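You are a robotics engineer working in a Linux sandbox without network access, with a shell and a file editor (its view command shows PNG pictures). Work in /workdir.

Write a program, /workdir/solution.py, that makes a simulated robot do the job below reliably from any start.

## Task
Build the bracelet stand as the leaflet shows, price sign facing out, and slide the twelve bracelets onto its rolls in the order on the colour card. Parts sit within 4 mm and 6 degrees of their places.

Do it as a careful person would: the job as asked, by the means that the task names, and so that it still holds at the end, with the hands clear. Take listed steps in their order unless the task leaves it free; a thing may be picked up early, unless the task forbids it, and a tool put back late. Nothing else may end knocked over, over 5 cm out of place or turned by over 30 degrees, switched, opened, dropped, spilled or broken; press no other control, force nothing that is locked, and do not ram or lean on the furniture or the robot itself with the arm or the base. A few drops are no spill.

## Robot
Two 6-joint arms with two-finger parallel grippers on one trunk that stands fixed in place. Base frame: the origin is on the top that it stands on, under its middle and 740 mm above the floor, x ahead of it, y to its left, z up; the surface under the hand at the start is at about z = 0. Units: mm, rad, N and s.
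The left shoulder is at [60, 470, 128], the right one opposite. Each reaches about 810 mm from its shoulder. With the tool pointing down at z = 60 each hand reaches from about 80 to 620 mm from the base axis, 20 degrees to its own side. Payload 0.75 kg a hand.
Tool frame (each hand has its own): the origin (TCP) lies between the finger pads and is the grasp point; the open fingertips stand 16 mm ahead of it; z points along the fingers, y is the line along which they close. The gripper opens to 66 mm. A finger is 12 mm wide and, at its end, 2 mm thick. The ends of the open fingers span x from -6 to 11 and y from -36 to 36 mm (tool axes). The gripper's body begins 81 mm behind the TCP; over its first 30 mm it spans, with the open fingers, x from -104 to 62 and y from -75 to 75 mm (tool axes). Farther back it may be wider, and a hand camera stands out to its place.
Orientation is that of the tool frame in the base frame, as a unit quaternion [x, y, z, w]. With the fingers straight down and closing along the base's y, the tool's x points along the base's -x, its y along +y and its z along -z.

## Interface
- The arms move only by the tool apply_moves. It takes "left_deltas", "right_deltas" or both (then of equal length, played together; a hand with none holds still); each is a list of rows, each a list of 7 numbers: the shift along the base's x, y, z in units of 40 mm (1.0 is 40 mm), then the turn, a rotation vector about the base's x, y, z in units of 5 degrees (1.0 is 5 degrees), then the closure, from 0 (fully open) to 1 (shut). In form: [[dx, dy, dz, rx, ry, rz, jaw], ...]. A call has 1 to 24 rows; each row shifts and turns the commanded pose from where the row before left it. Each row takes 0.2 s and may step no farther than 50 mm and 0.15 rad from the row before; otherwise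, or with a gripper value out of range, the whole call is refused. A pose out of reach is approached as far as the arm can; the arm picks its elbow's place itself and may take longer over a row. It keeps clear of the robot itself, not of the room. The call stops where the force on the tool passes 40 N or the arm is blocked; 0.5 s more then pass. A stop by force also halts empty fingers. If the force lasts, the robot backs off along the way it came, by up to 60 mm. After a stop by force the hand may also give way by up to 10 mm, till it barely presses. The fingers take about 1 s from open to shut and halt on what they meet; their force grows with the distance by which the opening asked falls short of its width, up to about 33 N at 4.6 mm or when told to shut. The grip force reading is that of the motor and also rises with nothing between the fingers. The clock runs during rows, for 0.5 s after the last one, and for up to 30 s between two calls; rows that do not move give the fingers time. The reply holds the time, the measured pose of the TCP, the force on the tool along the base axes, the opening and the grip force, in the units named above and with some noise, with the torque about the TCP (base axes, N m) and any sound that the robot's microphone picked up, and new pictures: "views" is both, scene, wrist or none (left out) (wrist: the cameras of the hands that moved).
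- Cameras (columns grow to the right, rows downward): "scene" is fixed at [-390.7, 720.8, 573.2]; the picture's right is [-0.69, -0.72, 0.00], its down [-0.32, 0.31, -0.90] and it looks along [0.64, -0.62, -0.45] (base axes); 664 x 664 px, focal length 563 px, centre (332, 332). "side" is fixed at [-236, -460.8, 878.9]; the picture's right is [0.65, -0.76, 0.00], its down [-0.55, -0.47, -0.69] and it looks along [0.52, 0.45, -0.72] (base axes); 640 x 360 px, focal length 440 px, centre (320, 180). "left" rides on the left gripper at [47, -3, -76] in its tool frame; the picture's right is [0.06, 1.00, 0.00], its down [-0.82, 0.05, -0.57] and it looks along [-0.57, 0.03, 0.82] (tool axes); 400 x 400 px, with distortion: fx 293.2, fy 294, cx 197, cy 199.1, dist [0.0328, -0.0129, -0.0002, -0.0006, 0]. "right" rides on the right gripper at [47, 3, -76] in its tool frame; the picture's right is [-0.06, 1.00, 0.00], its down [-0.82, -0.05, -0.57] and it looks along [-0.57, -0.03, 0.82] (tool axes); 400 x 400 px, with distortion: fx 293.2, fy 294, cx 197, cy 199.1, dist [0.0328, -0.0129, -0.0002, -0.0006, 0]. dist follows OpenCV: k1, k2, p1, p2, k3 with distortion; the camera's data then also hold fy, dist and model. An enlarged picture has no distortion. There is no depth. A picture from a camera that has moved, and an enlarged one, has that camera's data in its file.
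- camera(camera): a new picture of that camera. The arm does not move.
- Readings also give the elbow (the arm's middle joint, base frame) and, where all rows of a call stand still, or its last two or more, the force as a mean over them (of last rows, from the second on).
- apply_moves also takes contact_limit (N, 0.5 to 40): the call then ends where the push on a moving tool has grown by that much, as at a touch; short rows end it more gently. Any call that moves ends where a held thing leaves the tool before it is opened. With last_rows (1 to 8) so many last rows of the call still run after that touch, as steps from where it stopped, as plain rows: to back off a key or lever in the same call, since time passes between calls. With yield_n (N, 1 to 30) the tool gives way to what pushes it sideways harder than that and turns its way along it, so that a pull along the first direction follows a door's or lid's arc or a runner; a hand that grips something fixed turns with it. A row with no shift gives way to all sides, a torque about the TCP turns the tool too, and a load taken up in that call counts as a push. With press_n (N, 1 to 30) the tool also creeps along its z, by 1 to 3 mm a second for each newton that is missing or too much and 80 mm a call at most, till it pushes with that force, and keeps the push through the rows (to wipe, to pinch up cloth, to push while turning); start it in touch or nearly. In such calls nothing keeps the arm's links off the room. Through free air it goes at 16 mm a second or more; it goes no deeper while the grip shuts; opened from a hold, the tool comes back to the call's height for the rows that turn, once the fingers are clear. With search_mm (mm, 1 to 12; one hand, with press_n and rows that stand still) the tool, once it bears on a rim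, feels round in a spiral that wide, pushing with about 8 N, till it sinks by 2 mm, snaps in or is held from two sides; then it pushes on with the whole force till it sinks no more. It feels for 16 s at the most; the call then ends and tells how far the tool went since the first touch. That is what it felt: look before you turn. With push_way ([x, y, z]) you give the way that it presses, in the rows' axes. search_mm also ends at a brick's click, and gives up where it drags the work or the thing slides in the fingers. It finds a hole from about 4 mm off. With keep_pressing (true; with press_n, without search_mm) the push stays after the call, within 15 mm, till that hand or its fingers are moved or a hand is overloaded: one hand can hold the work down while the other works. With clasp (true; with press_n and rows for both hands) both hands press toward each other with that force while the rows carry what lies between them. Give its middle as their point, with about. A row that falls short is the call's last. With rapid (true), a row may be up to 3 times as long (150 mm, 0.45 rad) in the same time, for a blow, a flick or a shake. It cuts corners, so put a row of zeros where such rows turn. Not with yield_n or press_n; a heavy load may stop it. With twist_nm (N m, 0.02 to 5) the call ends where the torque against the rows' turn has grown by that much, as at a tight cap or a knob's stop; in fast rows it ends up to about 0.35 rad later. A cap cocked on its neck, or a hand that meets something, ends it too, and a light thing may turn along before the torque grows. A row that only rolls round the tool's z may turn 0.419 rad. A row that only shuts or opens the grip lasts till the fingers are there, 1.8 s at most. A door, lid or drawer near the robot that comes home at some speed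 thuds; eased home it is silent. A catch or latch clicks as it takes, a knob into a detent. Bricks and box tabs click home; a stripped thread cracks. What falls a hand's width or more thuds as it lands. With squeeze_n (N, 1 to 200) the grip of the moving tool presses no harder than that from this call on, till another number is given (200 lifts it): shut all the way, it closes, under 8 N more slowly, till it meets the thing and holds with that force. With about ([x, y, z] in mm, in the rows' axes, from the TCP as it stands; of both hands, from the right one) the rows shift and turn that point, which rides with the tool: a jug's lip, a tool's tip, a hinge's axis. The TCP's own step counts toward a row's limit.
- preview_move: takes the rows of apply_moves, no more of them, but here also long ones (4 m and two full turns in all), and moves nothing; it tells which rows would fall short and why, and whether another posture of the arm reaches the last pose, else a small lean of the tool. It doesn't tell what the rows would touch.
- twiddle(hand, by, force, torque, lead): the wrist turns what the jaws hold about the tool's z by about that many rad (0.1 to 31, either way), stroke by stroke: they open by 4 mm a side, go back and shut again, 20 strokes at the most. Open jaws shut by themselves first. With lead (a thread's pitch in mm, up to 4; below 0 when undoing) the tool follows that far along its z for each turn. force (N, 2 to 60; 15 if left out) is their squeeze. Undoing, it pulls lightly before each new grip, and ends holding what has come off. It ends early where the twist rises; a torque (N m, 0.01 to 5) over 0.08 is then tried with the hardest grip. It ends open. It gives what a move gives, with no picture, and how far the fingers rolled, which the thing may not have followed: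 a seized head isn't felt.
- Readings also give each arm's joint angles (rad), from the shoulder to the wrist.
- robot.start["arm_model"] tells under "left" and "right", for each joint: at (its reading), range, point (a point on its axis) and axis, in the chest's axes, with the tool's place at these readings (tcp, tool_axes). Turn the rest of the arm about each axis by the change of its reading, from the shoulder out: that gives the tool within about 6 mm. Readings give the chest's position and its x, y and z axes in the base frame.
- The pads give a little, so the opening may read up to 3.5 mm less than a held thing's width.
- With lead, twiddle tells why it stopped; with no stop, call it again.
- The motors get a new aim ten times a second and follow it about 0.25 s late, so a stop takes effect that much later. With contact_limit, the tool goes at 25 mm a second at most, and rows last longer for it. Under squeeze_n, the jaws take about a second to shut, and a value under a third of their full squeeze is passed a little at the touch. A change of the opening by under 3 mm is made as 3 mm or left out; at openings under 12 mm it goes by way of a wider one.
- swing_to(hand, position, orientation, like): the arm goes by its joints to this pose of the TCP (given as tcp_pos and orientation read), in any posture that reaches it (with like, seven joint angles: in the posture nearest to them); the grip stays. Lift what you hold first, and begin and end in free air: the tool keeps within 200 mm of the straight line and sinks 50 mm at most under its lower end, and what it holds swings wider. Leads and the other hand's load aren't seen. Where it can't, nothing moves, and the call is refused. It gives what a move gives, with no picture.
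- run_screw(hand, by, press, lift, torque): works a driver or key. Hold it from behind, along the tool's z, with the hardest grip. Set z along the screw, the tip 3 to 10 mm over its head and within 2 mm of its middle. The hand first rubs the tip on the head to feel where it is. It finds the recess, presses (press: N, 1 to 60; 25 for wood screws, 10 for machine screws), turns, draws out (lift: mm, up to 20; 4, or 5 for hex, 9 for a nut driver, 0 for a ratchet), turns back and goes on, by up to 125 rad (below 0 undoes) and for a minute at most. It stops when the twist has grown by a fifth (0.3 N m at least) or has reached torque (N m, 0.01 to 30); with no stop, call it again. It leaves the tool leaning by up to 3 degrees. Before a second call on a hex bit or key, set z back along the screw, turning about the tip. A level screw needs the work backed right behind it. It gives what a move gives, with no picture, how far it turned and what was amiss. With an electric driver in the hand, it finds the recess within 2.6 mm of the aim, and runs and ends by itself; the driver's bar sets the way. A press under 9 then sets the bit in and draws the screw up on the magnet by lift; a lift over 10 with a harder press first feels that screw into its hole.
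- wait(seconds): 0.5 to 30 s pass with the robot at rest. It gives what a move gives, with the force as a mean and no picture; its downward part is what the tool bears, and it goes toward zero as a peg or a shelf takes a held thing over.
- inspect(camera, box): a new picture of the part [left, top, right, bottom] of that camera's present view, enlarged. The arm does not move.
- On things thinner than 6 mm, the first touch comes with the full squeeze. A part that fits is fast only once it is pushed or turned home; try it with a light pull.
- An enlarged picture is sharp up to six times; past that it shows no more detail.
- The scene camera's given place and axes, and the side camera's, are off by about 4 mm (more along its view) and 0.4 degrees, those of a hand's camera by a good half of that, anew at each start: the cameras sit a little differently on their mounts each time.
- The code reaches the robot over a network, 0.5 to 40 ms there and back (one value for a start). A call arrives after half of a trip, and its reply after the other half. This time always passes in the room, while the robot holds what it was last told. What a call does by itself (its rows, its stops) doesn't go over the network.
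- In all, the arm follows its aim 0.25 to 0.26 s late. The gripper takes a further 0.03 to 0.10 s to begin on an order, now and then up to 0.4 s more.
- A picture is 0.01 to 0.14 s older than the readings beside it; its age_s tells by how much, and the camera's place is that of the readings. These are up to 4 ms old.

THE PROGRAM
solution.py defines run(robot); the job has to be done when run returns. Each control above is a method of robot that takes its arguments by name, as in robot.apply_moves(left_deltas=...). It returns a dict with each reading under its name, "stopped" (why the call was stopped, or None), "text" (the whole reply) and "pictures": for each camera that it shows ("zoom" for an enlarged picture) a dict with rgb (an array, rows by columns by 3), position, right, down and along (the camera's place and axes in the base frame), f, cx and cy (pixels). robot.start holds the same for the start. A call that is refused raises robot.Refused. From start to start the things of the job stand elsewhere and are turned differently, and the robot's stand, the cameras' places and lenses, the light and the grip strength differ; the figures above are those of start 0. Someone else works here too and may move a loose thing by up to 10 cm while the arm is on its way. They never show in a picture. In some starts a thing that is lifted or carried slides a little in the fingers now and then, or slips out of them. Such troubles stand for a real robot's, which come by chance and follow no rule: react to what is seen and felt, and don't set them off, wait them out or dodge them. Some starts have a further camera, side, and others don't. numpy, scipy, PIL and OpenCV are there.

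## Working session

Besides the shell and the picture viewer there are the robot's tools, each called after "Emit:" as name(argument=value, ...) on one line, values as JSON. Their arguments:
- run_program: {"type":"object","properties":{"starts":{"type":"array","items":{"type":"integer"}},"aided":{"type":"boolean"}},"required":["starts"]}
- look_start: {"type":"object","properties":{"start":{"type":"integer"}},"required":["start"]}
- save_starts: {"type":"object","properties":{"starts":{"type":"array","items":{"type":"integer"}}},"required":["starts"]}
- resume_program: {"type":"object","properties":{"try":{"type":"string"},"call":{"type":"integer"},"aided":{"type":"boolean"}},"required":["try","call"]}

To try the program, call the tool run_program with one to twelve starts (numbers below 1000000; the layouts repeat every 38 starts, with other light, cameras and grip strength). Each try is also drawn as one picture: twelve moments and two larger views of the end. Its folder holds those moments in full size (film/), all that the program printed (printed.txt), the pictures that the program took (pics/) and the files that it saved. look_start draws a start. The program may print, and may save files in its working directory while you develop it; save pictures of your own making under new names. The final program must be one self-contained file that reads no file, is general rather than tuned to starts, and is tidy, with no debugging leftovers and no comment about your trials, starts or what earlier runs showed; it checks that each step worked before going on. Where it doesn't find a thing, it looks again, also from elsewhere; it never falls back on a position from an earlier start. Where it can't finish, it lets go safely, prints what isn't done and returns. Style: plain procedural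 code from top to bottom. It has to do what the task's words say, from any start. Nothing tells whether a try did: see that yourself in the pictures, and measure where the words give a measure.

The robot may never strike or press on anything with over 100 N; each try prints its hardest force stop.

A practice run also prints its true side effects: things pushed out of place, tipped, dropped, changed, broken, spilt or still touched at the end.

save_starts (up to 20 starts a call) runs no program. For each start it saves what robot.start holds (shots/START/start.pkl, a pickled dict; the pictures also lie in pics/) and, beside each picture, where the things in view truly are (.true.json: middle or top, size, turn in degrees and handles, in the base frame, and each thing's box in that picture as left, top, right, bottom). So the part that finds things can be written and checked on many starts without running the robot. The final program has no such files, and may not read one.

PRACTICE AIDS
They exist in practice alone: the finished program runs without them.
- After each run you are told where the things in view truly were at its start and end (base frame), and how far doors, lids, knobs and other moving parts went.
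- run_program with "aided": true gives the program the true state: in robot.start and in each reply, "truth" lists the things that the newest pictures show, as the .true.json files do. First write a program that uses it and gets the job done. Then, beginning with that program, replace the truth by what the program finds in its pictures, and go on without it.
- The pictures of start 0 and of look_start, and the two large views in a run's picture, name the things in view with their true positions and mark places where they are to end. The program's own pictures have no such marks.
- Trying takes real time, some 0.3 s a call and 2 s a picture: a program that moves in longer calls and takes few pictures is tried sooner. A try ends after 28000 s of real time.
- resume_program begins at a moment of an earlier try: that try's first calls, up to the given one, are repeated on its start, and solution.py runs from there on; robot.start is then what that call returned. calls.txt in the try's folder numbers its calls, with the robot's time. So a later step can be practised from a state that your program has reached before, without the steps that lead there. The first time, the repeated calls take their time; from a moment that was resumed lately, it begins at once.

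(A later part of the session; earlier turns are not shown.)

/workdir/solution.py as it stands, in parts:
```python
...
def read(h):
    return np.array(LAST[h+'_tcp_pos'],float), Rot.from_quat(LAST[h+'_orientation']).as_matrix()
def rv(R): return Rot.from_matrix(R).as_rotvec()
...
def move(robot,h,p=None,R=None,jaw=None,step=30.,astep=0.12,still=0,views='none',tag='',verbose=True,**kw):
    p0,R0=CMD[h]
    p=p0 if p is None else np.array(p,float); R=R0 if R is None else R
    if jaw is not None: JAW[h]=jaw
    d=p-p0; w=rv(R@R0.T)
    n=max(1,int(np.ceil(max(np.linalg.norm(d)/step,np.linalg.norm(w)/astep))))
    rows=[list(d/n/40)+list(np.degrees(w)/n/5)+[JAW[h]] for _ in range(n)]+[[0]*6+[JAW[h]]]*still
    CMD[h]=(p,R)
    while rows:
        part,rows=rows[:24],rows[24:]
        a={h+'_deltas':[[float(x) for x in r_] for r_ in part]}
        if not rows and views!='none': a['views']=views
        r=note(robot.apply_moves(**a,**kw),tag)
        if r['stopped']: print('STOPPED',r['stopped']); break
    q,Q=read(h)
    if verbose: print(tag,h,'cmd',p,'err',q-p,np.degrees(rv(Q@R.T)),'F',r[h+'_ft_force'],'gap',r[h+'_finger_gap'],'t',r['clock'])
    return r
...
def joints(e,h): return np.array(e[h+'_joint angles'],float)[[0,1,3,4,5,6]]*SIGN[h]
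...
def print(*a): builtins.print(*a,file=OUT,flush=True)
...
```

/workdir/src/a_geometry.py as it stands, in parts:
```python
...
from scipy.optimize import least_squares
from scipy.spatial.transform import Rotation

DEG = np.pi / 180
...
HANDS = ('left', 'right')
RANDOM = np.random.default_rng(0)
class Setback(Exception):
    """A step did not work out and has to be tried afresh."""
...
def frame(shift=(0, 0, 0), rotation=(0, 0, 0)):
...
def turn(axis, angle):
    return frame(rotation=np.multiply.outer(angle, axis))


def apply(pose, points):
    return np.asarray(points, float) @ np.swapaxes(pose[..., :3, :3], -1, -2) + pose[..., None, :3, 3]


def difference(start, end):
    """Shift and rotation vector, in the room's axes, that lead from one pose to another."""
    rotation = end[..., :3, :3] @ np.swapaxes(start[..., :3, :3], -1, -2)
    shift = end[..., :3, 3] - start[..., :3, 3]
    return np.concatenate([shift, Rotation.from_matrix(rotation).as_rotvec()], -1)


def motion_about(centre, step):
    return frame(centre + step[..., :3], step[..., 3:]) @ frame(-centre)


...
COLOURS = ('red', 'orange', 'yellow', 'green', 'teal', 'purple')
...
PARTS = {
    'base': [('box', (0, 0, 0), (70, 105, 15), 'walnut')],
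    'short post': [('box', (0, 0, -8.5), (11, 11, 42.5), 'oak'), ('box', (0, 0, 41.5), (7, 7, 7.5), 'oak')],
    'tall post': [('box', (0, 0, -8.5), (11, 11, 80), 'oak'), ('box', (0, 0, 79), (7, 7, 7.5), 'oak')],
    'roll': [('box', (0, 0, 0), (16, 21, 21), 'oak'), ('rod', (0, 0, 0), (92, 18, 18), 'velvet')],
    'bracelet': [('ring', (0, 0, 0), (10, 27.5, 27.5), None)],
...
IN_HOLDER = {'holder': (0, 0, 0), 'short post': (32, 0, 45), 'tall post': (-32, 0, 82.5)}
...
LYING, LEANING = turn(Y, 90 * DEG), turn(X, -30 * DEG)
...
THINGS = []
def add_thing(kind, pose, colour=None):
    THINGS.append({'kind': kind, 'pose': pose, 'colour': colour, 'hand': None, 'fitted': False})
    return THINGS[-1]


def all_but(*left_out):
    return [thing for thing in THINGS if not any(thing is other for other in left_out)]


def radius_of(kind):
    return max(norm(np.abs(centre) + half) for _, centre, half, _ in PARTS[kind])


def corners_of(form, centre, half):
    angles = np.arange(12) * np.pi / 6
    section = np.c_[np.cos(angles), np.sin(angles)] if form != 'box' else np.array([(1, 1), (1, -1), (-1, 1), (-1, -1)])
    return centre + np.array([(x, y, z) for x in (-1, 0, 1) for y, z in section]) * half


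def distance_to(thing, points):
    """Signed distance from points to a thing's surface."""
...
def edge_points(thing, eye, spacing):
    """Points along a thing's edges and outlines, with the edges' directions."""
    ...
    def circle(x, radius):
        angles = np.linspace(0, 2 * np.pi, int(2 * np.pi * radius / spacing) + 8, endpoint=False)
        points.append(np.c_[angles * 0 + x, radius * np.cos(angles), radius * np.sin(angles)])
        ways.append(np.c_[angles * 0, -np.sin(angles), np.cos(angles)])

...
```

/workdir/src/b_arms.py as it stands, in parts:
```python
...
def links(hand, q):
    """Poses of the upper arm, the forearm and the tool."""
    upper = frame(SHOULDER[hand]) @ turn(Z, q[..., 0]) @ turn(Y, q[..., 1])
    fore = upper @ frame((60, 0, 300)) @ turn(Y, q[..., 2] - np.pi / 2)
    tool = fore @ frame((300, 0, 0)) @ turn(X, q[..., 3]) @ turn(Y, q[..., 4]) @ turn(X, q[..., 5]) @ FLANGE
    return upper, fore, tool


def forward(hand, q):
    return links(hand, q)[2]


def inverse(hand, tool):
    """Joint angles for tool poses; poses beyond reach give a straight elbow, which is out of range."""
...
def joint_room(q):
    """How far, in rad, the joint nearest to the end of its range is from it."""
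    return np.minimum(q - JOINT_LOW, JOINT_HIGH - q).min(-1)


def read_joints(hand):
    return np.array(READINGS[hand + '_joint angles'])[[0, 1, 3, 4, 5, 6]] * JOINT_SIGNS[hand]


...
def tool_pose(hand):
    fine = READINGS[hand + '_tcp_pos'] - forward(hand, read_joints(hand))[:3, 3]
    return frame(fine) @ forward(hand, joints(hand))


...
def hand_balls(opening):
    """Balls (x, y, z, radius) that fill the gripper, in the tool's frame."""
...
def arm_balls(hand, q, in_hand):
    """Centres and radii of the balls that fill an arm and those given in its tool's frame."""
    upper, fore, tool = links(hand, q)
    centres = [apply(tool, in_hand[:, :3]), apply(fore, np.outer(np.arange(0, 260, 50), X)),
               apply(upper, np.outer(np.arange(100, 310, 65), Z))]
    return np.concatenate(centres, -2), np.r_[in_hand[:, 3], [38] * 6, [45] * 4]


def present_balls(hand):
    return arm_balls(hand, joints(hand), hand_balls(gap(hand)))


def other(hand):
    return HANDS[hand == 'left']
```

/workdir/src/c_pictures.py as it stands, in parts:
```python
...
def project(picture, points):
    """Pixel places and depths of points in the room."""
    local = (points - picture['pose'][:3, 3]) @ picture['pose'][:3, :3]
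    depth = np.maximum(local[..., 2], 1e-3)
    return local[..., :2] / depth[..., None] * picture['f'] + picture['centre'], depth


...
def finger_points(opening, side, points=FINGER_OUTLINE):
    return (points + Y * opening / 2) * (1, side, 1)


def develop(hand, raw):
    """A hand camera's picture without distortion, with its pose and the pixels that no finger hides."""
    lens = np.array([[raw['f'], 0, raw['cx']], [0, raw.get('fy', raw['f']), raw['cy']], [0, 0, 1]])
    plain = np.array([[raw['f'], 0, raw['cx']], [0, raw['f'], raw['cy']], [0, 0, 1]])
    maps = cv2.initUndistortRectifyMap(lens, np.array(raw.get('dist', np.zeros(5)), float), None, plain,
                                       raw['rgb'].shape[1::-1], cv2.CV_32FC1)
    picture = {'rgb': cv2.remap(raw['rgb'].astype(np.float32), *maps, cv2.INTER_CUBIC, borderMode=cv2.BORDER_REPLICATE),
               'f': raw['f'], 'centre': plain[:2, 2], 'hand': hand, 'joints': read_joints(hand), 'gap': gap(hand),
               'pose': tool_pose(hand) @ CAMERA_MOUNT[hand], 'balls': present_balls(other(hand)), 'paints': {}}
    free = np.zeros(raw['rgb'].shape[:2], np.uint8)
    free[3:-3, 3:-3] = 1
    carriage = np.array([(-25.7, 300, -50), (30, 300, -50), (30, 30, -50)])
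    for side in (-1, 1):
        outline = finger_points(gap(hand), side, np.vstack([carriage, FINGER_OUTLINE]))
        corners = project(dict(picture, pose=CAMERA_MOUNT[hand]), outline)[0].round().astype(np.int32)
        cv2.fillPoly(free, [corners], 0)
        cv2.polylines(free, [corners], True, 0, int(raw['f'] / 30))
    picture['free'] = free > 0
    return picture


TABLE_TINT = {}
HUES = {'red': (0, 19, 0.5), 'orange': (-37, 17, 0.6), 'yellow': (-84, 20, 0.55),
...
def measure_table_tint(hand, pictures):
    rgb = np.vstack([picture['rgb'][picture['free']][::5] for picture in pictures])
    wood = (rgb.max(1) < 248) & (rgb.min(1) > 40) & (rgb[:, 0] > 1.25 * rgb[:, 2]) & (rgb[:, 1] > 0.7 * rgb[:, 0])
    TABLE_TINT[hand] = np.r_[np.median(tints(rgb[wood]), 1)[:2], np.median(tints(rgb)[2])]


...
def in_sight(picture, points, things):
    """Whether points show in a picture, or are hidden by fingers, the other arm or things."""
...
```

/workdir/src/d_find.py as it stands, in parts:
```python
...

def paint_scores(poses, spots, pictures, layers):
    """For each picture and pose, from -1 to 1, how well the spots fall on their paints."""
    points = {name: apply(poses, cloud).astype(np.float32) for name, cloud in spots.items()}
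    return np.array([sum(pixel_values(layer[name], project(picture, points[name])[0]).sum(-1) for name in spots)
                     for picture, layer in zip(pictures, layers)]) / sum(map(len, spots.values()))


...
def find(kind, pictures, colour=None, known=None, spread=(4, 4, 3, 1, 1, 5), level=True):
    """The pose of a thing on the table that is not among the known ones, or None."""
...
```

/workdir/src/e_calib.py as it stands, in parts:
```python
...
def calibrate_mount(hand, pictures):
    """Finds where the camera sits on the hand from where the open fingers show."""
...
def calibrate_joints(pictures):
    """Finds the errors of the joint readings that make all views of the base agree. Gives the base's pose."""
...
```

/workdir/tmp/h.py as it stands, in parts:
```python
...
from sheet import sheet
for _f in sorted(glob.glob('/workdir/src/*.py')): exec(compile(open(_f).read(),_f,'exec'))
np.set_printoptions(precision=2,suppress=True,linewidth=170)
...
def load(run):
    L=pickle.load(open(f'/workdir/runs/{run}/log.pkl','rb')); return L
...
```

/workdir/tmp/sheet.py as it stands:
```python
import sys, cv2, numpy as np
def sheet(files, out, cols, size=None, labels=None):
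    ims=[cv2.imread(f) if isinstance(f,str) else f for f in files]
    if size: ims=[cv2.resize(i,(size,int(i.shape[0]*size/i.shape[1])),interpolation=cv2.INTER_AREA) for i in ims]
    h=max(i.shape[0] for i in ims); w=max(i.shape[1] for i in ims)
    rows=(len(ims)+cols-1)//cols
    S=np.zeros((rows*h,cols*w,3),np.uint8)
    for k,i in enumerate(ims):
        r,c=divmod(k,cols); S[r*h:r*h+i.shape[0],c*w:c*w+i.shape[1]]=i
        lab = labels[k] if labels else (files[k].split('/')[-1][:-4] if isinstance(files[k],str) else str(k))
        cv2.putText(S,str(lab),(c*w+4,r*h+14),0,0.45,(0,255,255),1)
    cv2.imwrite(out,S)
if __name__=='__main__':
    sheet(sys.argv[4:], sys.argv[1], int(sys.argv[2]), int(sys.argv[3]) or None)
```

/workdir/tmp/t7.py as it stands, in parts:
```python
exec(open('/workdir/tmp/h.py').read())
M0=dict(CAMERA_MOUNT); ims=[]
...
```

```bash
cd /workdir; python3 - <<'EOF'
s=open('src/d_find.py').read()
s=s[:s.index("def LOG")].rstrip()+'\n'
open('src/d_find.py','w').write(s)
s=open('tmp/h.py').read()
s=s.replace("for _f in sorted","LOG=SHOW=lambda *a,**k:None\nfor _f in sorted")
open('tmp/h.py','w').write(s)
EOF
cat > src/f_motion.py <<'EOF'


# ---------------------------------------------------------------- moving

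WALL = 690
LIMITS = {'floor': 0, 'wall': WALL}


def call(control, **arguments):
    reply = getattr(ROBOT, control)(**arguments)
    READINGS.update({name: value for name, value in reply.items() if name.startswith(HANDS)})
    for thing in THINGS:
        if thing['hand']:
            thing['pose'] = tool_pose(thing['hand']) @ thing['grip']
    return reply


def held_by(hand):
    return next((thing for thing in THINGS if thing['hand'] == hand), None)


def clearance(hand, q, in_hand, things, mind_other=True):
    """For each row of joint angles, the least distance of the arm from things, table, wall and other arm."""
    centres, radii = arm_balls(hand, q, in_hand)
    room = np.minimum(centres[..., 2] - LIMITS['floor'], LIMITS['wall'] - centres[..., 0]) - radii
    for thing in things:
        near = ((centres - thing['pose'][:3, 3]) ** 2).sum(-1) < (radius_of(thing['kind']) + radii + 30) ** 2
        if near.any():
            room[near] = np.minimum(room[near], distance_to(thing, centres[near]) - np.broadcast_to(radii, near.shape)[near])
    if mind_other:
        theirs, their_radii = present_balls(other(hand))
        mine, big = radii > 9, their_radii > 9
        apart = cdist(centres[:, mine].reshape(-1, 3), theirs[big]) - their_radii[big]
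        room[:, mine] = np.minimum(room[:, mine], apart.min(1).reshape(len(q), -1) - radii[mine] - 15)
    return room.min(1).clip(max=30)


def carried_balls(hand):
    """The gripper's balls and points on what it holds."""
    balls, thing = hand_balls(gap(hand)), held_by(hand)
    for form, centre, half, _ in PARTS[thing['kind']] if thing else ():
        corners = corners_of(form, centre, half)
        points = apply(thing['grip'], np.vstack([corners, (corners + np.roll(corners, 1, 0)) / 2, (corners + centre) / 2]))
        balls = np.vstack([balls, np.c_[points, np.zeros(len(points))]])
    return balls


def leg(hand, start, end, pace=1.0):
    """Joint angles for each row of a move that is straight in the joints and eases in and out."""
    poses = forward(hand, np.linspace(start, end, 21))
    steps = difference(poses[:-1], poses[1:])
    longest = max(norm(steps[:, :3], axis=1).max() / 44, norm(steps[:, 3:], axis=1).max() / 0.13)
    share = np.linspace(0, 1, int(20 * longest * 1.35 / pace) + 2)[1:]
    return start + np.outer(share - 0.35 * np.sin(2 * np.pi * share) / (2 * np.pi), end - start)


def route(hand, goal, margin=22):
    """A path in joint angles that keeps clear of everything, or None."""
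    start, balls, things = joints(hand), carried_balls(hand), all_but(held_by(hand))
    ends = np.array([start, goal])
    tools, tight = forward(hand, ends), clearance(hand, ends, balls, things)

    def is_clear(a, b):
        path = np.vstack([a, leg(hand, a, b, 0.4)])
        away = cdist(forward(hand, path)[:, :3, 3], tools[:, :3, 3])
        return (clearance(hand, path, balls, things) >= np.minimum((tight - 2 + 0.2 * away).min(1), margin)).all()

    def raised(tool, q, rise):
        higher = inverse(hand, frame(rise * Z) @ tool)
        return higher if joint_room(higher) > 0 and np.abs(higher - q).max() < 1.5 else q + (0, -rise / 450, 0, 0, 0, 0)

    if is_clear(start, goal):
        return leg(hand, start, goal)
    for attempt in range(60):
        rises = RANDOM.uniform(0, 220, 2) if attempt > 2 else [60 * (attempt + 1)] * 2
        ways = [raised(tool, q, rise) for tool, q, rise in zip(tools, ends, rises)]
        if attempt > 2:
            ways.insert(1, (ways[0] + ways[1] + HOME[hand] * (attempt % 3)) / (2 + attempt % 3) + RANDOM.normal(0, 0.2, 6))
        stops = [start] + ways + [goal]
        if (joint_room(np.array(ways)) > -0.05).all() and all(is_clear(a, b) for a, b in zip(stops, stops[1:])):
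            return np.vstack([leg(hand, a, b) for a, b in zip(stops, stops[1:])])
    return None


def play(paths, rest=0, **options):
    """Sends the hands along paths of joint angles, counted from where they are read to be."""
    rows = {}
    for hand, path in paths.items():
        poses = forward(hand, np.vstack([read_joints(hand), np.reshape(path, (-1, 6)) - JOINT_ERROR[hand]]))
        steps = difference(poses[:-1], poses[1:]) if len(path) else np.zeros((0, 6))
        steps[:1, :3] += poses[0, :3, 3] - READINGS[hand + '_tcp_pos']
        steps = np.vstack([steps / np.repeat([40, 5 * DEG], 3), np.zeros((max(map(len, paths.values())) + rest - len(path), 6))])
        rows[hand + '_deltas'] = np.c_[steps, np.full(len(steps), JAW[hand])].tolist()
    for first in range(0, len(steps), 24):
        reply = call('apply_moves', **{name: part[first:first + 24] for name, part in rows.items()}, **options)
        if reply['stopped']:
            LOG('stopped:', reply['stopped'])
            return False
    return True


def travel(hand, goal):
    """Moves an arm through free air."""
    path = route(hand, goal)
    if path is None:
        raise Setback('no free way for the %s arm' % hand)
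    if not play({hand: path}):
        raise Setback('the %s arm was stopped on its way' % hand)


def straight(hand, goal, speed=20):
    """Joint angles for each row of a straight move of the tool; speed is in mm a row."""
    start = tool_pose(hand)
    step = difference(start, goal)
    count = int(max(norm(step[:3]) / speed, norm(step[3:]) / 0.06)) + 1
    path = inverse(hand, motion_about(start[:3, 3], np.outer(np.arange(1, count + 1) / count, step)) @ start)
    if joint_room(path).min() < -0.14 or np.abs(np.diff(np.vstack([joints(hand), path]), axis=0)).max() > 1:
        raise Setback('the %s arm cannot reach' % hand)
    return path


def move_straight(hand, goal, speed=20, **options):
    if not play({hand: straight(hand, goal, speed)}, **options):
        raise Setback('the %s hand was stopped' % hand)


def settle(hand, goal, tolerance=0.7, tries=7):
    """Nudges the soft arm until its readings agree with a pose."""
    for _ in range(tries):
        miss = difference(tool_pose(hand), goal)
        LOG('   settle', miss[:3].round(1), (miss[3:] / DEG).round(1))
        if norm(miss[:3]) < tolerance and norm(miss[3:]) < tolerance * 1.5 * DEG:
            return
        move_straight(hand, goal)


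def set_jaw(hand, opening, **options):
    JAW[hand] = float(np.clip(1 - opening / 66, 0, 1))
    play({hand: []}, rest=3, **options)


def look(hand):
    """A picture from a hand's camera, taken when the arm has come to rest."""
    play({hand: []}, rest=1)
    return develop(hand, call('camera', camera=hand)['pictures'][hand])


def look_closer(picture, point, width):
    """An enlarged part of a hand's present view that spans width mm around a point."""
    pixel, depth = project(picture, point)
    half = int(np.clip(width / 2 * picture['f'] / depth, 36, 198))
    left, top = (np.clip(pixel, half, 399 - half) - half).astype(int).tolist()
    reply = call('inspect', camera=picture['hand'], box=[left, top, left + 2 * half, top + 2 * half])
    return dict(develop(picture['hand'], reply['pictures']['zoom']), pose=picture['pose'])


def camera_poses(target, distance, heading, pitch, roll):
    """Poses of a camera that looks at a target; pitch counts down from level, and roll 0 has the sky at the bottom."""
    heading, pitch, roll, distance = np.broadcast_arrays(heading, pitch, roll, distance)
    return (frame(target) @ turn(Z, heading) @ turn(Y, 90 * DEG + pitch) @ turn(Z, 90 * DEG + roll)
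            @ frame(-np.multiply.outer(distance, Z)))


def survey_joints(hand, bearing, out, pitch, height):
    """The posture in which the camera hangs at a height, out from the shoulder, and looks outward and down."""
    heading = bearing * DEG * (1 if hand == 'right' else -1)
    tool = turn(Z, heading) @ turn(Y, (125 + pitch) * DEG)
    place = SHOULDER[hand] * (1, 1, 0) + (out * np.cos(heading), out * np.sin(heading), height)
    return inverse(hand, frame(place) @ tool @ frame(-CAMERA_MOUNT[hand][:3, 3]))


HOME = {hand: survey_joints(hand, 0, 190, 62, 380) for hand in HANDS}


def go_home(hand):
    if np.abs(joints(hand) - HOME[hand]).max() > 0.15:
        travel(hand, HOME[hand])


def viewpoints(hand, target, distances, pitches):
    """Postures, clear of everything, from which the camera has a target in the free half of its view."""
    grid = np.meshgrid(distances, np.arange(0, 360, 20) * DEG, np.array(pitches) * DEG, np.arange(0, 360, 45) * DEG)
    cameras = camera_poses(target, *[axis.ravel() for axis in grid]) @ turn(X, -10 * DEG)
    q = inverse(hand, cameras @ inv(CAMERA_MOUNT[hand]))
    able = (joint_room(q) > 0.1) & (np.abs(q[:, 3]) < 2)
    q, cameras = q[able], cameras[able]
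    clear = clearance(hand, q, carried_balls(hand), all_but(held_by(hand))) > 24 if len(q) else []
    return q[clear], cameras[clear]
EOF
sed -i 's/^from scipy.spatial.transform import Rotation/from scipy.spatial.distance import cdist\nfrom scipy.spatial.transform import Rotation/' src/a_geometry.py
cat > src/g_survey.py <<'EOF'


# ---------------------------------------------------------------- getting to know the table

# Bearing toward the middle, distance out, pitch and height of the views over the table.
SURVEY = [(68, 250, 72, 350), (48, 170, 72, 350), (20, 170, 72, 350), (-12, 170, 72, 350),
          (-3, 340, 62, 350), (22, 340, 62, 350), (45, 340, 62, 350)]
STOCK = ([('card', None), ('leaflet', None), ('full holder', None)] + [('roll', None), ('rack', None)] * 2
         + [('bracelet', colour) for colour in COLOURS] * 2 + [('sign', None)])


def survey(views):
    """Pictures of the table from both hands, high above everything on it."""
    pictures = []
    for view in views:
        play({hand: leg(hand, joints(hand), survey_joints(hand, *view)) for hand in HANDS}, rest=1)
        pictures += [look(hand) for hand in HANDS]
    play({hand: leg(hand, joints(hand), HOME[hand]) for hand in HANDS})
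    return pictures


def base_views(hand, centre, count):
    """Pictures of the base from postures that differ as much as they can."""
    postures, pictures = viewpoints(hand, centre, (290, 380), (45, 60, 75, 88))[0], []
    chosen = [HOME[hand]]
    for _ in range(min(count, len(postures))):
        chosen.append(postures[cdist(postures, chosen, 'seuclidean', V=[0.3, 0.5, 0.5, 1, 0.5, 3]).min(1).argmax()])
    for q in sorted(chosen[1:], key=lambda q: q[5]):
        if route(hand, q) is not None:
            travel(hand, q)
            pictures.append(look(hand))
    go_home(hand)
    return pictures


def get_bearings():
    """Calibrates cameras and arms, and finds the base. Gives the pictures taken."""
    add_thing('trunk', LYING)
    for hand in HANDS:
        add_thing('foot', frame(SHOULDER[hand] * (1, 1, 0) + 10 * Z) @ LYING)
    play({hand: leg(hand, joints(hand), joints(hand) + (0, -0.2, 0.05, 0, 0, 0)) for hand in HANDS})
    pictures = survey(SURVEY)
    for hand in HANDS:
        own = [picture for picture in pictures if picture['hand'] == hand]
        measure_table_tint(hand, own)
        calibrate_mount(hand, own[:4])
    for picture in pictures:
        picture['pose'] = forward(picture['hand'], picture['joints']) @ CAMERA_MOUNT[picture['hand']]
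        picture['free'] = free_pixels(picture)
    pose = calibrate_joints(pictures)
    LIMITS.update(floor=175, wall=620)
    for hand in HANDS:
        pictures += base_views(hand, pose[:3, 3], 6)
    LIMITS.update(floor=0, wall=WALL)
    add_thing('base', calibrate_joints(pictures))
    return pictures


def take_stock(pictures):
    for kind, colour in STOCK:
        pose = find(kind, pictures, colour)
        LOG('found', kind, colour, None if pose is None else pose[:3, 3].round())
        if pose is not None:
            for part, place in IN_HOLDER.items() if kind == 'full holder' else [(kind, (0, 0, 0))]:
                add_thing(part, pose @ frame(place), colour)
EOF
python3 - <<'EOF'
s=open('/workdir/src/c_pictures.py').read()
i=s.index("    free = np.zeros(raw"); j=s.index("TABLE_TINT = {}")
s=s[:i]+"""    return dict(picture, free=free_pixels(picture))


def free_pixels(picture):
    free = np.zeros(picture['rgb'].shape[:2], np.uint8)
    free[3:-3, 3:-3] = 1
    carriage = np.array([(-25.7, 300, -50), (30, 300, -50), (30, 30, -50)])
    for side in (-1, 1):
        outline = finger_points(picture['gap'], side, np.vstack([carriage, FINGER_OUTLINE]))
        corners = project(dict(picture, pose=CAMERA_MOUNT[picture['hand']]), outline)[0].round().astype(np.int32)
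        cv2.fillPoly(free, [corners], 0)
        cv2.polylines(free, [corners], True, 0, int(picture['f'] / 35))
    return free > 0


"""+s[j:]
open('/workdir/src/c_pictures.py','w').write(s)
EOF
cat > src/h_grasp.py <<'EOF'


# ---------------------------------------------------------------- choosing a grasp

STAND_OFF = 60
LIFT = 45


def grasp(point, closing, pointing, tilt, depth, width, dislike=0.0):
    """A way to hold a thing: the tool's pose in the thing's frame, tilted about the line of closing."""
    pose = frame(point)
    pose[:3, :3] = np.c_[np.cross(closing, pointing), closing, pointing]
    return {'pose': pose @ turn(Y, tilt * DEG) @ frame((-2.5, 0, -depth)), 'width': width, 'dislike': dislike}


def post_grasps(heights):
    return [grasp(height * Z, Y, -Z, tilt, 4, 22, abs(abs(tilt) - 35) / 40 + rank * 0.3)
            for rank, height in enumerate(heights) for tilt in (0, 20, -20, 35, -35, 50, -50, 65, -65, 80, -80)]


GRASPS = {
    'short post': post_grasps((18, 5)),
    'tall post': post_grasps((45, 20)),
    'roll': [grasp(2 * Z, Y, -Z, tilt, 4, 42, abs(tilt) / 45) for tilt in range(-45, 46, 15)]
    + [grasp(x * X, (0, np.cos(spin), np.sin(spin)), (0, np.sin(spin), -np.cos(spin)), tilt, 7, 36, 3)
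       for x in (-34, 34) for tilt in (-25, 0, 25) for spin in np.arange(8) * 45 * DEG],
    'bracelet': [grasp(3.5 * np.cos(tilt * DEG) * X, Y, -X, tilt, 9, 55, abs(abs(tilt) - 30) / 45 + (tilt < 0) * 0.5)
                 for tilt in range(-90, 91, 15)],
    'sign': [grasp(14 * Z, side * X, -Z, tilt, 11, 60, abs(tilt) / 90) for side in (-1, 1) for tilt in range(-60, 61, 15)]
    + [grasp(12 * Z, side * Y, -Z, tilt, 8, 16, 1) for side in (-1, 1) for tilt in (-45, -20, 0, 20, 45)],
}
# The turns after which a thing looks and fits as before.
QUARTERS = turn(Z, np.arange(4) * 90 * DEG)
SPINS = turn(X, np.arange(24) * 15 * DEG)
SYMMETRY = {'short post': QUARTERS, 'tall post': QUARTERS, 'roll': QUARTERS[::2], 'sign': QUARTERS[:1],
            'bracelet': np.concatenate([SPINS, QUARTERS[2] @ SPINS])}


def opening_for(width):
    return min(66, width + 20)


def effort(hand, tools, width, carry, things):
    """How awkward it is to grip or let go at tool poses; the load comes or goes along carry."""
    cost = np.full(len(tools), np.inf)
    shares = np.array([0, 0.25, 0.6, 1])[:, None, None]
    empty, loaded = (inverse(hand, ways) for ways in (tools @ frame(-STAND_OFF * shares * Z), frame(shares * carry) @ tools))
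    both = np.concatenate([empty, loaded])
    room = joint_room(both).min(0)
    able = (room > 0) & (np.ptp(both, axis=0).max(1) < 1.3)
    if able.any():
        clear = np.minimum(*[clearance(hand, q[:, able].reshape(-1, 6), hand_balls(opening), things, False).reshape(4, -1).min(0)
                             for q, opening in ((empty, opening_for(width)), (loaded, width + 4))])
        q = empty[0, able]
        cost[able] = (np.where(clear > 0.5, 4 / (clear.clip(0.5) + 1), np.inf) + 5 * (0.45 - room[able]).clip(0)
                      + 0.15 * np.abs(q[:, 3]) + 0.1 * np.abs(q[:, 5]))
    return cost


def best_grasp(hand, thing, place, carry):
    """The cheapest way for a hand to take a thing and bring it to a place: its cost and the grasp."""
    turns, best = SYMMETRY[thing['kind']], (np.inf, None)
    others = all_but(thing, held_by(hand))
    for option in sorted(GRASPS[thing['kind']], key=lambda option: option['dislike']):
        balls = hand_balls(option['width'] + 4)
        if option['dislike'] > best[0] or (distance_to(dict(thing, pose=inv(option['pose'])), balls[:, :3]) < balls[:, 3]).any():
            continue
        taking = effort(hand, thing['pose'] @ turns @ option['pose'], option['width'], LIFT * Z, others)
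        cost = option['dislike'] + taking.min()
        if cost < best[0]:
            cost += effort(hand, place @ turns @ option['pose'], option['width'], carry, others).min()
        if cost < best[0]:
            best = cost, dict(option, pose=turns[taking.argmin()] @ option['pose'])
    return best
EOF
cat > tmp/hooks.py <<'EOF'


import builtins, pickle, time, traceback, os
np.set_printoptions(precision=2, suppress=True, linewidth=170)
_OUT = open('out.txt', 'w'); _N = [0, 0]; _T0 = time.time(); TRUTH = {}; _KEEP = []
def LOG(*a): builtins.print('[%d]' % _N[0], *a, file=_OUT, flush=True)
def SHOW(pic, tag, things=None):
    im = pic['rgb'][..., ::-1].clip(0, 255).astype(np.uint8).copy(); eye = pic['pose'][:3, 3]
    for t in (THINGS if things is None else things):
        if t['kind'] in ('trunk', 'foot'): continue
        P, W = edge_points(t, eye, max(.5, 5 * norm(t['pose'][:3, 3] - eye) / pic['f'])); s = in_sight(pic, P, THINGS)
        for u in project(pic, P[s])[0]: cv2.circle(im, tuple(np.int32(u * 16)), 8, (0, 255, 0), -1, cv2.LINE_AA, 4)
    _N[1] += 1; cv2.imwrite('v%03d_%s.jpg' % (_N[1], tag.replace(' ', '_')), im, [cv2.IMWRITE_JPEG_QUALITY, 88]); LOG('   view', _N[1], tag)
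_call = call
def call(control, **a):
    r = _call(control, **a); _N[0] += 1
    if r.get('truth'): TRUTH['now'] = r['truth']
    if 'out of reach' in r['text'] or 'heard' in r['text'] or 'sound' in r['text']:
        LOG('TEXT', [l for l in r['text'].split('\n') if 'out of reach' in l or 'heard' in l or 'sound' in l])
    return r
def truth(name, near=None):
    c = [t for t in TRUTH.get('now', []) if name in t['name']]
    if near is not None: c = sorted(c, key=lambda t: norm(np.array(t['centre']) - near))[:1]
    return [(t['centre'], t['yaw'], t.get('tilt')) for t in c]
def dump(name='state.pkl'):
    pickle.dump(dict(THINGS=THINGS, JOINT_ERROR=JOINT_ERROR, CAMERA_MOUNT=CAMERA_MOUNT, TABLE_TINT=TABLE_TINT, JAW=JAW, READINGS=READINGS, N=_N[0]), open(name, 'wb'))
_run = run
def run(robot):
    try: _run(robot)
    except Exception: LOG(traceback.format_exc()); builtins.print(traceback.format_exc()[-600:])
    dump(); LOG('real time', round(time.time() - _T0), 'cpu', round(time.process_time()))
EOF
cat > tmp/build.py <<'EOF'
"""build.py [final | test file]: assemble solution.py"""
import sys,glob,re
s=''.join(open(f).read() for f in sorted(glob.glob('/workdir/src/*.py')))
if len(sys.argv)>1 and sys.argv[1]=='final':
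    s=''.join(l for l in s.splitlines(True) if not re.match(r'\s*(LOG|SHOW|dump)\(',l))
else:
    if len(sys.argv)>1: s+='\n\n'+open(sys.argv[1]).read()
    s+=open('/workdir/tmp/hooks.py').read()
compile(s,'solution.py','exec'); open('/workdir/solution.py','w').write(s); print(len(s.splitlines()),'lines')
EOF
cat > tmp/e1.py <<'EOF'
def run(robot):
    global ROBOT
    ROBOT = robot; READINGS.update({k: v for k, v in robot.start.items() if k.startswith(HANDS)})
    pictures = get_bearings(); take_stock(pictures[:14]); dump('s1.pkl')
    base = [t for t in THINGS if t['kind'] == 'base'][0]
    for hand in HANDS:
      for k in range(2):
        c = base['pose'] @ frame((0, (-35, 65)[k], 130))
        R = turn(Z, (-1 if hand == 'left' else 1) * 80 * DEG) @ turn(Y, 135 * DEG)
        goal = frame(c[:3, 3]) @ R
        travel(hand, inverse(hand, goal)); LOG('arrive', hand)
        settle(hand, goal, 0.3, 8)
        for d in ((2, 0, 0), (0, 0, -20), (0, 2, 0)):
            goal = frame(d) @ goal; LOG('step', d); settle(hand, goal, 0.3, 8)
        for i in range(3):
            call('wait', seconds=1); LOG('wait', difference(tool_pose(hand), goal)[:3], READINGS[hand + '_ft_force'])
      go_home(hand)
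EOF
python3 tmp/build.py tmp/e1.py
cat > tmp/t8.py <<'EOF'
exec(open('/workdir/tmp/h.py').read())
L=load('007_start13'); READINGS.update(L[0])
print(HOME, survey_joints('right',56,170,72,350))
for h in HANDS: READINGS[h+'_joint angles']=np.insert(HOME[h]*JOINT_SIGNS[h],2,0); READINGS[h+'_tcp_pos']=forward(h,HOME[h])[:3,3]
add_thing('trunk',LYING); LIMITS.update(floor=175,wall=620)
for c in ((395,100,15),(594,-15,15),(193,103,15),(389,-83,15)):
  for h in HANDS:
    t0=time.time(); q,cams=viewpoints(h,np.array(c),(290,380),(45,60,75,88)); t1=time.time()
    ok=[route(h,x) is not None for x in q[::max(1,len(q)//8)]]
    print(c,h,len(q),ok,round(t1-t0,2),round(time.time()-t1,2), project({'pose':cams[0],'f':293,'centre':200},np.array(c))[0])
EOF
timeout 300 python3 tmp/t8.py
```

```text
1049 lines
{'left': array([ 0.01, -0.33,  1.68,  0.  ,  1.92,  0.01]), 'right': array([-0.01, -0.33,  1.68, -0.  ,  1.92, -0.01])} [ 0.96 -0.35  1.84 -0.    1.95 -0.01]Traceback (most recent call last):
  File "/workdir/tmp/t8.py", line 10, in <module>
    print(c,h,len(q),ok,round(t1-t0,2),round(time.time()-t1,2), project({'pose':cams[0],'f':293,'centre':200},np.array(c))[0])
                                                                                ~~~~^^^
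IndexError: index 0 is out of bounds for axis 0 with size 0
```

```bash
cd /workdir; python3 - <<'EOF'
s=open('src/b_arms.py').read()
s=s.replace('''    upper, fore, tool = links(hand, q)
    centres = [apply(tool, in_hand[:, :3]), apply(fore, np.outer(np.arange(0, 260, 50), X)),
               apply(upper, np.outer(np.arange(100, 310, 65), Z))]
    return np.concatenate(centres, -2), np.r_[in_hand[:, 3], [38] * 6, [45] * 4]''','''    forearm, tool = links(hand, q)
    centres = [apply(tool, in_hand[:, :3]), apply(forearm, np.outer(np.arange(0, 260, 50), X))]
    return np.concatenate(centres, -2), np.r_[in_hand[:, 3], 50, [38] * 5]''')
s=s.replace('''    """Poses of the upper arm, the forearm and the tool."""''','''    """Poses of the forearm and the tool."""''').replace("return upper, fore, tool","return fore, tool").replace("links(hand, q)[2]","links(hand, q)[1]")
open('src/b_arms.py','w').write(s)
EOF
wc -l src/*; timeout 300 python3 tmp/t8.py
```

```text
  200 src/a_geometry.py
   93 src/b_arms.py
  202 src/c_pictures.py
  115 src/d_find.py
   61 src/e_calib.py
  188 src/f_motion.py
   65 src/g_survey.py
   74 src/h_grasp.py
  998 total
{'left': array([ 0.01, -0.33,  1.68,  0.  ,  1.92,  0.01]), 'right': array([-0.01, -0.33,  1.68, -0.  ,  1.92, -0.01])} [ 0.96 -0.35  1.84 -0.    1.95 -0.01]
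(395, 100, 15) left 199 [True, True, True, True, True, True, True, True, True] 0.02 0.03 [200.   148.34]
(395, 100, 15) right 36 [True, True, True, True, True, True, True, True, True] 0.01 0.02 [200.   148.34]
(594, -15, 15) left 17 [True, True, True, True, True, True, True, True, True] 0.0 0.02 [200.   148.34]
(594, -15, 15) right 19 [True, True, True, True, True, True, True, True, True, True] 0.0 0.02 [200.   148.34]
(193, 103, 15) left 244 [True, True, True, True, True, True, True, True, True] 0.02 0.02 [200.   148.34]
(193, 103, 15) right 51 [True, True, True, True, True, True, True, True, True] 0.01 0.03 [200.   148.34]
(389, -83, 15) left 44 [True, True, True, True, True, True, True, True, True] 0.01 0.02 [200.   148.34]
(389, -83, 15) right 183 [True, True, True, True, True, True, True, True, True] 0.01 0.02 [200.   148.34]
```

```bash
cd /workdir; python3 tmp/build.py tmp/e1.py
```

```text
1048 lines
```

Emit:
run_program(starts=[13], aided=true)

```text
start 13: the program ran to its end; ended at 257 s after 222 calls; force stops 0; side effects: none; picture: runs/009_start13/film.png
truly, at the start (base frame, mm): weighted stand base middle [395.0, 100.0, 15.0], turned -90.0 degrees; short oak post middle [490.0, 318.0, 57.0], turned -90.0 degrees; velvet roll middle [395.0, -150.0, 21.0], turned -90.0 degrees; studded bracelet middle [305.0, 530.0, 10.0], turned -124.0 degrees; studded bracelet middle [531.0, 469.0, 10.0], turned 72.0 degrees; studded bracelet middle [398.0, 253.0, 10.0], turned 109.0 degrees; studded bracelet middle [470.0, -13.0, 10.0], turned 94.0 degrees; studded bracelet middle [366.0, -321.0, 10.0], turned 137.0 degrees; studded bracelet middle [326.0, -25.0, 10.0], turned -150.0 degrees; tall oak post middle [490.0, 382.0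, 95.0], turned -90.0 degrees; velvet roll middle [469.0, -202.0, 21.0], turned -80.0 degrees; studded bracelet middle [574.0, 276.0, 10.0], turned 102.0 degrees; studded bracelet middle [395.0, 344.0, 10.0], turned 59.0 degrees; studded bracelet middle [163.0, 216.0, 10.0], turned -73.0 degrees; studded bracelet middle [190.0, -288.0, 10.0], turned 56.0 degrees; studded bracelet middle [182.0, -88.0, 10.0], turned 179.0 degrees
truly, at the end (base frame, mm): weighted stand base middle [395.0, 100.0, 15.0], turned -90.0 degrees; short oak post middle [490.0, 318.0, 57.0], turned -90.0 degrees; velvet roll middle [395.0, -150.0, 21.0], turned -90.0 degrees; studded bracelet middle [305.0, 530.0, 10.0], turned -124.0 degrees; studded bracelet middle [531.0, 469.0, 10.0], turned 72.0 degrees; studded bracelet middle [398.0, 253.0, 10.0], turned 109.0 degrees; studded bracelet middle [470.0, -13.0, 10.0], turned 94.0 degrees; studded bracelet middle [366.0, -321.0, 10.0], turned 137.0 degrees; studded bracelet middle [326.0, -25.0, 10.0], turned -150.0 degrees; tall oak post middle [490.0, 382.0, 95.0], turned -90.0 degrees; velvet roll middle [469.0, -202.0, 21.0], turned -80.0 degrees; studded bracelet middle [574.0, 276.0, 10.0], turned 102.0 degrees; studded bracelet middle [395.0, 344.0, 10.0], turned 59.0 degrees; studded bracelet middle [163.0, 216.0, 10.0], turned -73.0 degrees; studded bracelet middle [190.0, -288.0, 10.0], turned 56.0 degrees; studded bracelet middle [182.0, -88.0, 10.0], turned 179.0 degrees
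```

```bash
cd /workdir; grep -v "  find" $(ls -d runs/* | tail -1)/out.txt | sed 's/   settle//' | head -150 | cut -c1-150 | awk '{printf "%s%s", $0, (NR>22 && NR%2==1)?"   |":"\n"}'
```

```text
[37] calibrated [3, 1] [ 4.1  0.8 -0.4 -0.9  0.5 -1.8  1.4  1.7 -0.2  0.5 -0.1 -1.1  2.1  1.4 -3.7] 0.42
[74] TEXT ['right hand out of reach, approached as far as the arm can: row 18 (row 18: the arm is stretched; short by 12.0 mm and 0.087 rad)']
[81] calibrated [9, 7] [ 4.5  3.4  0.7 -0.2 -0.1 -0.5  1.4  0.7 -0.3 -0.5 -0.6  0.5  1.9 -1.  -5.2] 0.49
[81] found card None [658. 361.  65.]
[81] found leaflet None [ 621. -233.  129.]
[81] found full holder None [489. 353.  12.]
[81] found roll None [ 468. -200.   21.]
[81] found rack None [289. 353.   7.]
[81] found roll None [ 397. -149.   21.]
[81] found rack None [ 292. -149.    7.]
[81] found bracelet red [472. -10.  10.]
[81] found bracelet orange [530. 470.  10.]
[81] found bracelet yellow [397. 257.  10.]
[81] found bracelet green [ 368. -320.   10.]
[81] found bracelet teal [184. -87.  10.]
[81] found bracelet purple [328. -23.  10.]
[81] found bracelet red [575. 278.  10.]
[81] found bracelet orange [152.  61.  29.]
[81] found bracelet yellow [ 191. -287.   10.]
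[81] found bracelet green [163. 219.  10.]
[81] found bracelet teal [304. 530.  10.]
[81] found bracelet purple [394. 347.  10.]
[81] found sign None [587. 212.  22.]   |[83] arrive left
[83]  [ 1.5 -1.7 -1.2] [ 0.5  0.  -0.1]   |[84]  [ 2.5 -1.6  4.9] [-0.3 -0.8 -0.2]
[85]  [-0.4  0.4  1. ] [-0.2  0.2  0.3]   |[86]  [0.  0.9 0.9] [-0.1 -0.1 -0. ]
[87]  [-0.   1.8  0.1] [0.1 0.  0.2]   |[88]  [-0.   1.3  0.6] [ 0.  -0.2 -0.1]
[89]  [-0.7  0.3  0.7] [-0.1  0.2  0.2]   |[90]  [-1.2 -0.2  0.7] [-0.  -0.1 -0.2]
[91] step (2, 0, 0)   |[91]  [ 0.8 -0.9  1.3] [-0.1 -0.3 -0.4]
[92]  [ 2.4 -1.4  2.2] [-0.4 -0.4  0.2]   |[93]  [ 2.1 -0.2  0.7] [-0.1  0.   0.5]
[94]  [ 0.3  0.4 -0.6] [ 0.3  0.1 -0.2]   |[95]  [ 0.1  0.  -0.7] [ 0.2  0.1 -0.3]
[96]  [-0.4 -1.4 -0.5] [-0.4  0.  -0.1]   |[97]  [-0.4  0.8 -3.1] [0.4 0.4 0.2]
[98]  [ 0.   0.4 -2.8] [0.1 0.  0.2]   |[99] step (0, 0, -20)
[99]  [ -0.3   1.1 -23.4] [0.4 0.2 0.3]   |[100]  [-0.9 -0.2 -2.8] [0.2 0.6 0.1]
[101]  [-1.  -0.6  0.6] [-0.  -0.  -0.3]   |[102]  [-0.6 -0.6  1.3] [-0.1 -0.2 -0.4]
[103]  [-0.1 -0.3  1.6] [-0.1 -0.1 -0.1]   |[104]  [ 0.6 -0.7  1.9] [-0.2 -0.2 -0.1]
[105]  [ 1.4 -0.1  2.1] [-0.3 -0.3  0.2]   |[106]  [1.9 1.1 1. ] [ 0.1 -0.2  0.5]
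[107] step (0, 2, 0)   |[107]  [1.3 2.7 1. ] [ 0.1 -0.2  0.2]
[108]  [-1.2  0.6  1.7] [-0.1  0.  -0.1]   |[109]  [-1.3 -0.1  1.8] [-0.4  0.1 -0.1]
[110]  [-0.9  1.3 -0.1] [ 0.1  0.  -0.1]   |[111]  [-0.8 -0.2 -1.5] [0.3 0.2 0. ]
[112]  [-0.6 -2.2 -0. ] [-0.3 -0.3 -0.6]   |[113]  [-0.2 -1.1 -0.9] [ 0.1  0.  -0.2]
[114]  [ 1.1 -0.5 -0.7] [-0.1 -0.   0.1]   |[116] wait [ 0.98 -0.09 -1.21] [-2.4, 1.9, -1.0]
[117] wait [ 1.08  0.01 -1.61] [-2.5, 1.1, -0.5]   |[118] wait [ 0.98  0.11 -1.81] [-1.4, 1.7, -1.0]
[119] arrive left   |[119]  [0.7 2.1 1. ] [0.5 0.3 0.4]
[120]  [0.1 0.6 1.8] [ 0.  -0.   0.1]   |[121]  [0.8 0.3 2.3] [-0.2 -0.3  0.1]
[122]  [ 0.2 -0.5  2.3] [-0.5 -0.5 -0.1]   |[123]  [-1.6  0.7  0.5] [ 0.   0.1 -0.3]
[124]  [-1.5  1.1  0.1] [ 0.2  0.3 -0.1]   |[125]  [-0.3  0.2  0.6] [-0.1 -0.   0.1]
[126]  [-0.2  0.2  0.5] [-0.1 -0.   0.1]   |[127] step (2, 0, 0)
[127]  [ 1.7 -0.1  0.3] [-0.1 -0.1  0.2]   |[128]  [ 2.  -0.3  0.4] [-0.1 -0.2  0.1]
[129]  [ 1.9 -0.4  0.4] [ 0.  -0.1 -0.1]   |[130]  [ 1.  -0.3 -0.3] [ 0.   0.  -0.2]
[131]  [-1.1  0.2 -3.5] [ 0.2  0.4 -0.2]   |[132]  [-1.9 -0.5 -4.1] [ 0.3  0.5 -0. ]
[133]  [-1.8 -0.9 -3.7] [ 0.2  0.3 -0.3]   |[134]  [-0.7  0.2 -3.5] [0.1 0.5 0.1]
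[135] step (0, 0, -20)   |[135]  [  0.    0.6 -21.3] [0.  0.1 0.3]
[136]  [ 2.1  1.  -0.3] [ 0.2 -0.3  0.7]   |[137]  [-0.2 -0.8  2.7] [-0.3 -0.4 -0.4]
[138]  [-0.3 -0.3  2. ] [-0.1  0.  -0.1]   |[139]  [ 0.  -0.3  2. ] [-0.1 -0.1 -0.1]
[140]  [ 0.2 -0.2  2. ] [-0.  -0.1 -0.1]   |[141]  [ 0.2 -0.3  2. ] [-0.1 -0.1 -0.1]
[142]  [ 0.5 -0.7  2.5] [-0.2 -0.4 -0.2]   |[143] step (0, 2, 0)
[143]  [1.8 1.6 2.5] [-0.2 -0.3  0.4]   |[144]  [0.2 1.9 0.9] [0.1 0.1 0.4]
[145]  [-0.8  0.8  0.5] [ 0.2  0.  -0. ]   |[146]  [-0.9 -0.7  1.5] [-0.3 -0.4 -0.5]
[147]  [-0.7  0.5 -0.3] [0.1 0.2 0.2]   |[148]  [-0.7  0.4 -2.9] [0.3 0.3 0.1]
[149]  [-0.1  0.1 -2.1] [ 0.1 -0.1 -0.1]   |[150]  [ 0.6 -0.5 -1.4] [-0.1  0.2  0.2]
[152] wait [ 0.61 -0.92 -0.91] [5.3, -2.2, -0.5]   |[153] wait [ 0.71 -1.02 -0.91] [4.5, -0.9, -0.5]
[154] wait [ 0.81 -1.02 -0.91] [4.0, -2.2, -1.0]   |[157] arrive right
[157]  [1.2 4.4 7.8] [ 0.5 -0.4 -0. ]   |[158]  [-1.3  0.5  1.4] [-0.1 -0.2  0. ]
[159]  [-2.3  0.3 -0.4] [0.  0.2 0.1]   |[160]  [ 0.6 -1.5 -0.2] [ 0.   0.2 -0.2]
[161]  [ 1.  -1.2  0.8] [ 0.1  0.1 -0.1]   |[162]  [ 2.7 -1.5  2.4] [-0.1 -0.2 -0.3]
[163]  [0.5 1.  3.5] [ 0.4 -0.4 -0.1]   |[164]  [-0.4  0.6  2.8] [ 0.1 -0.1  0.1]
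[165] step (2, 0, 0)   |[165]  [ 0.4 -0.1  0.1] [-0.   0.1  0.3]
[166]  [ 0.5 -0.2 -0.4] [ 0.  -0.   0.3]   |[167]  [ 1.6 -0.4 -2.8] [ 0.1  0.  -0.3]
[168]  [-0.7 -1.3 -4.6] [-0.7  0.1 -0. ]   |[169]  [-1.7 -0.2 -2.3] [-0.3  0.5 -0.2]
[170]  [-1.6  0.9 -1.5] [-0.1  0.1  0.2]   |[171]  [-1.7  1.1 -1.2] [ 0.  -0.   0.3]
[172]  [ 1.  -0.2 -1.1] [-0.2 -0.3 -0. ]   |[173] step (0, 0, -20)
[173]  [  0.8   0.  -20.7] [-0.1 -0.2  0. ]   |[174]  [-1.5  0.5 -1. ] [0.1 0.3 0.3]
[175]  [ 0.2 -0.8  0.2] [-0.2  0.1 -0.2]   |[176]  [0.9 0.  2.1] [ 0.  -0.1 -0.2]
[177]  [1.1 0.6 3.4] [ 0.4 -0.2 -0.2]   |[178]  [0.3 0.6 2.7] [ 0.3 -0.1  0. ]
[179]  [-0.2  0.9  3. ] [ 0.4 -0.2  0.3]   |[180]  [0.2 0.4 2.3] [ 0.1 -0.3  0.2]
[181] step (0, 2, 0)   |[181]  [1.  1.3 1.3] [-0.1 -0.  -0.2]
[182]  [ 0.2 -0.2 -2.9] [-0.4  0.1 -0.4]   |[183]  [-1.8  0.2 -4.4] [-0.2  0.4  0.1]
[184]  [-2.2 -0.  -4.6] [-0.3  0.4  0.2]   |[185]  [ 1.1 -1.1 -0.7] [ 0.2 -0.1  0.2]
[186]  [ 2.7 -1.4  0.1] [ 0.  -0.  -0.5]   |[187]  [-0.2  0.6  1.2] [-0.  -0.2 -0.1]
[188]  [-1.7  1.   2.1] [0.  0.  0.2]   |[190] wait [-1.13  1.02  2.64] [0.6, -0.5, -0.2]
[191] wait [-1.03  1.02  2.74] [-0.5, -0.9, -0.2]   |[192] wait [-0.93  1.02  2.74] [-0.3, 0.1, 0.0]
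[193] arrive right   |[193]  [ 0.3  0.3 -2.3] [-0.3 -0.1  0.1]
[194]  [-0.1 -0.1 -0.2] [ 0.1 -0.   0.1]   |[194] step (2, 0, 0)
[194]  [ 1.9 -0.1 -0.2] [ 0.1 -0.   0.1]   |[195]  [ 1.8 -1.4  0.1] [ 0.2  0.  -0.2]
[196]  [ 0.3 -0.7 -1. ] [-0.1 -0.1 -0.4]   |[197]  [-0.7 -0.2  6.8] [ 0.2 -0.5  0.1]
[198]  [-1.   1.   9.5] [ 0.6 -0.4  0.1]   |[199]  [-1.4  0.6  1.2] [0.3 0.  0. ]
```

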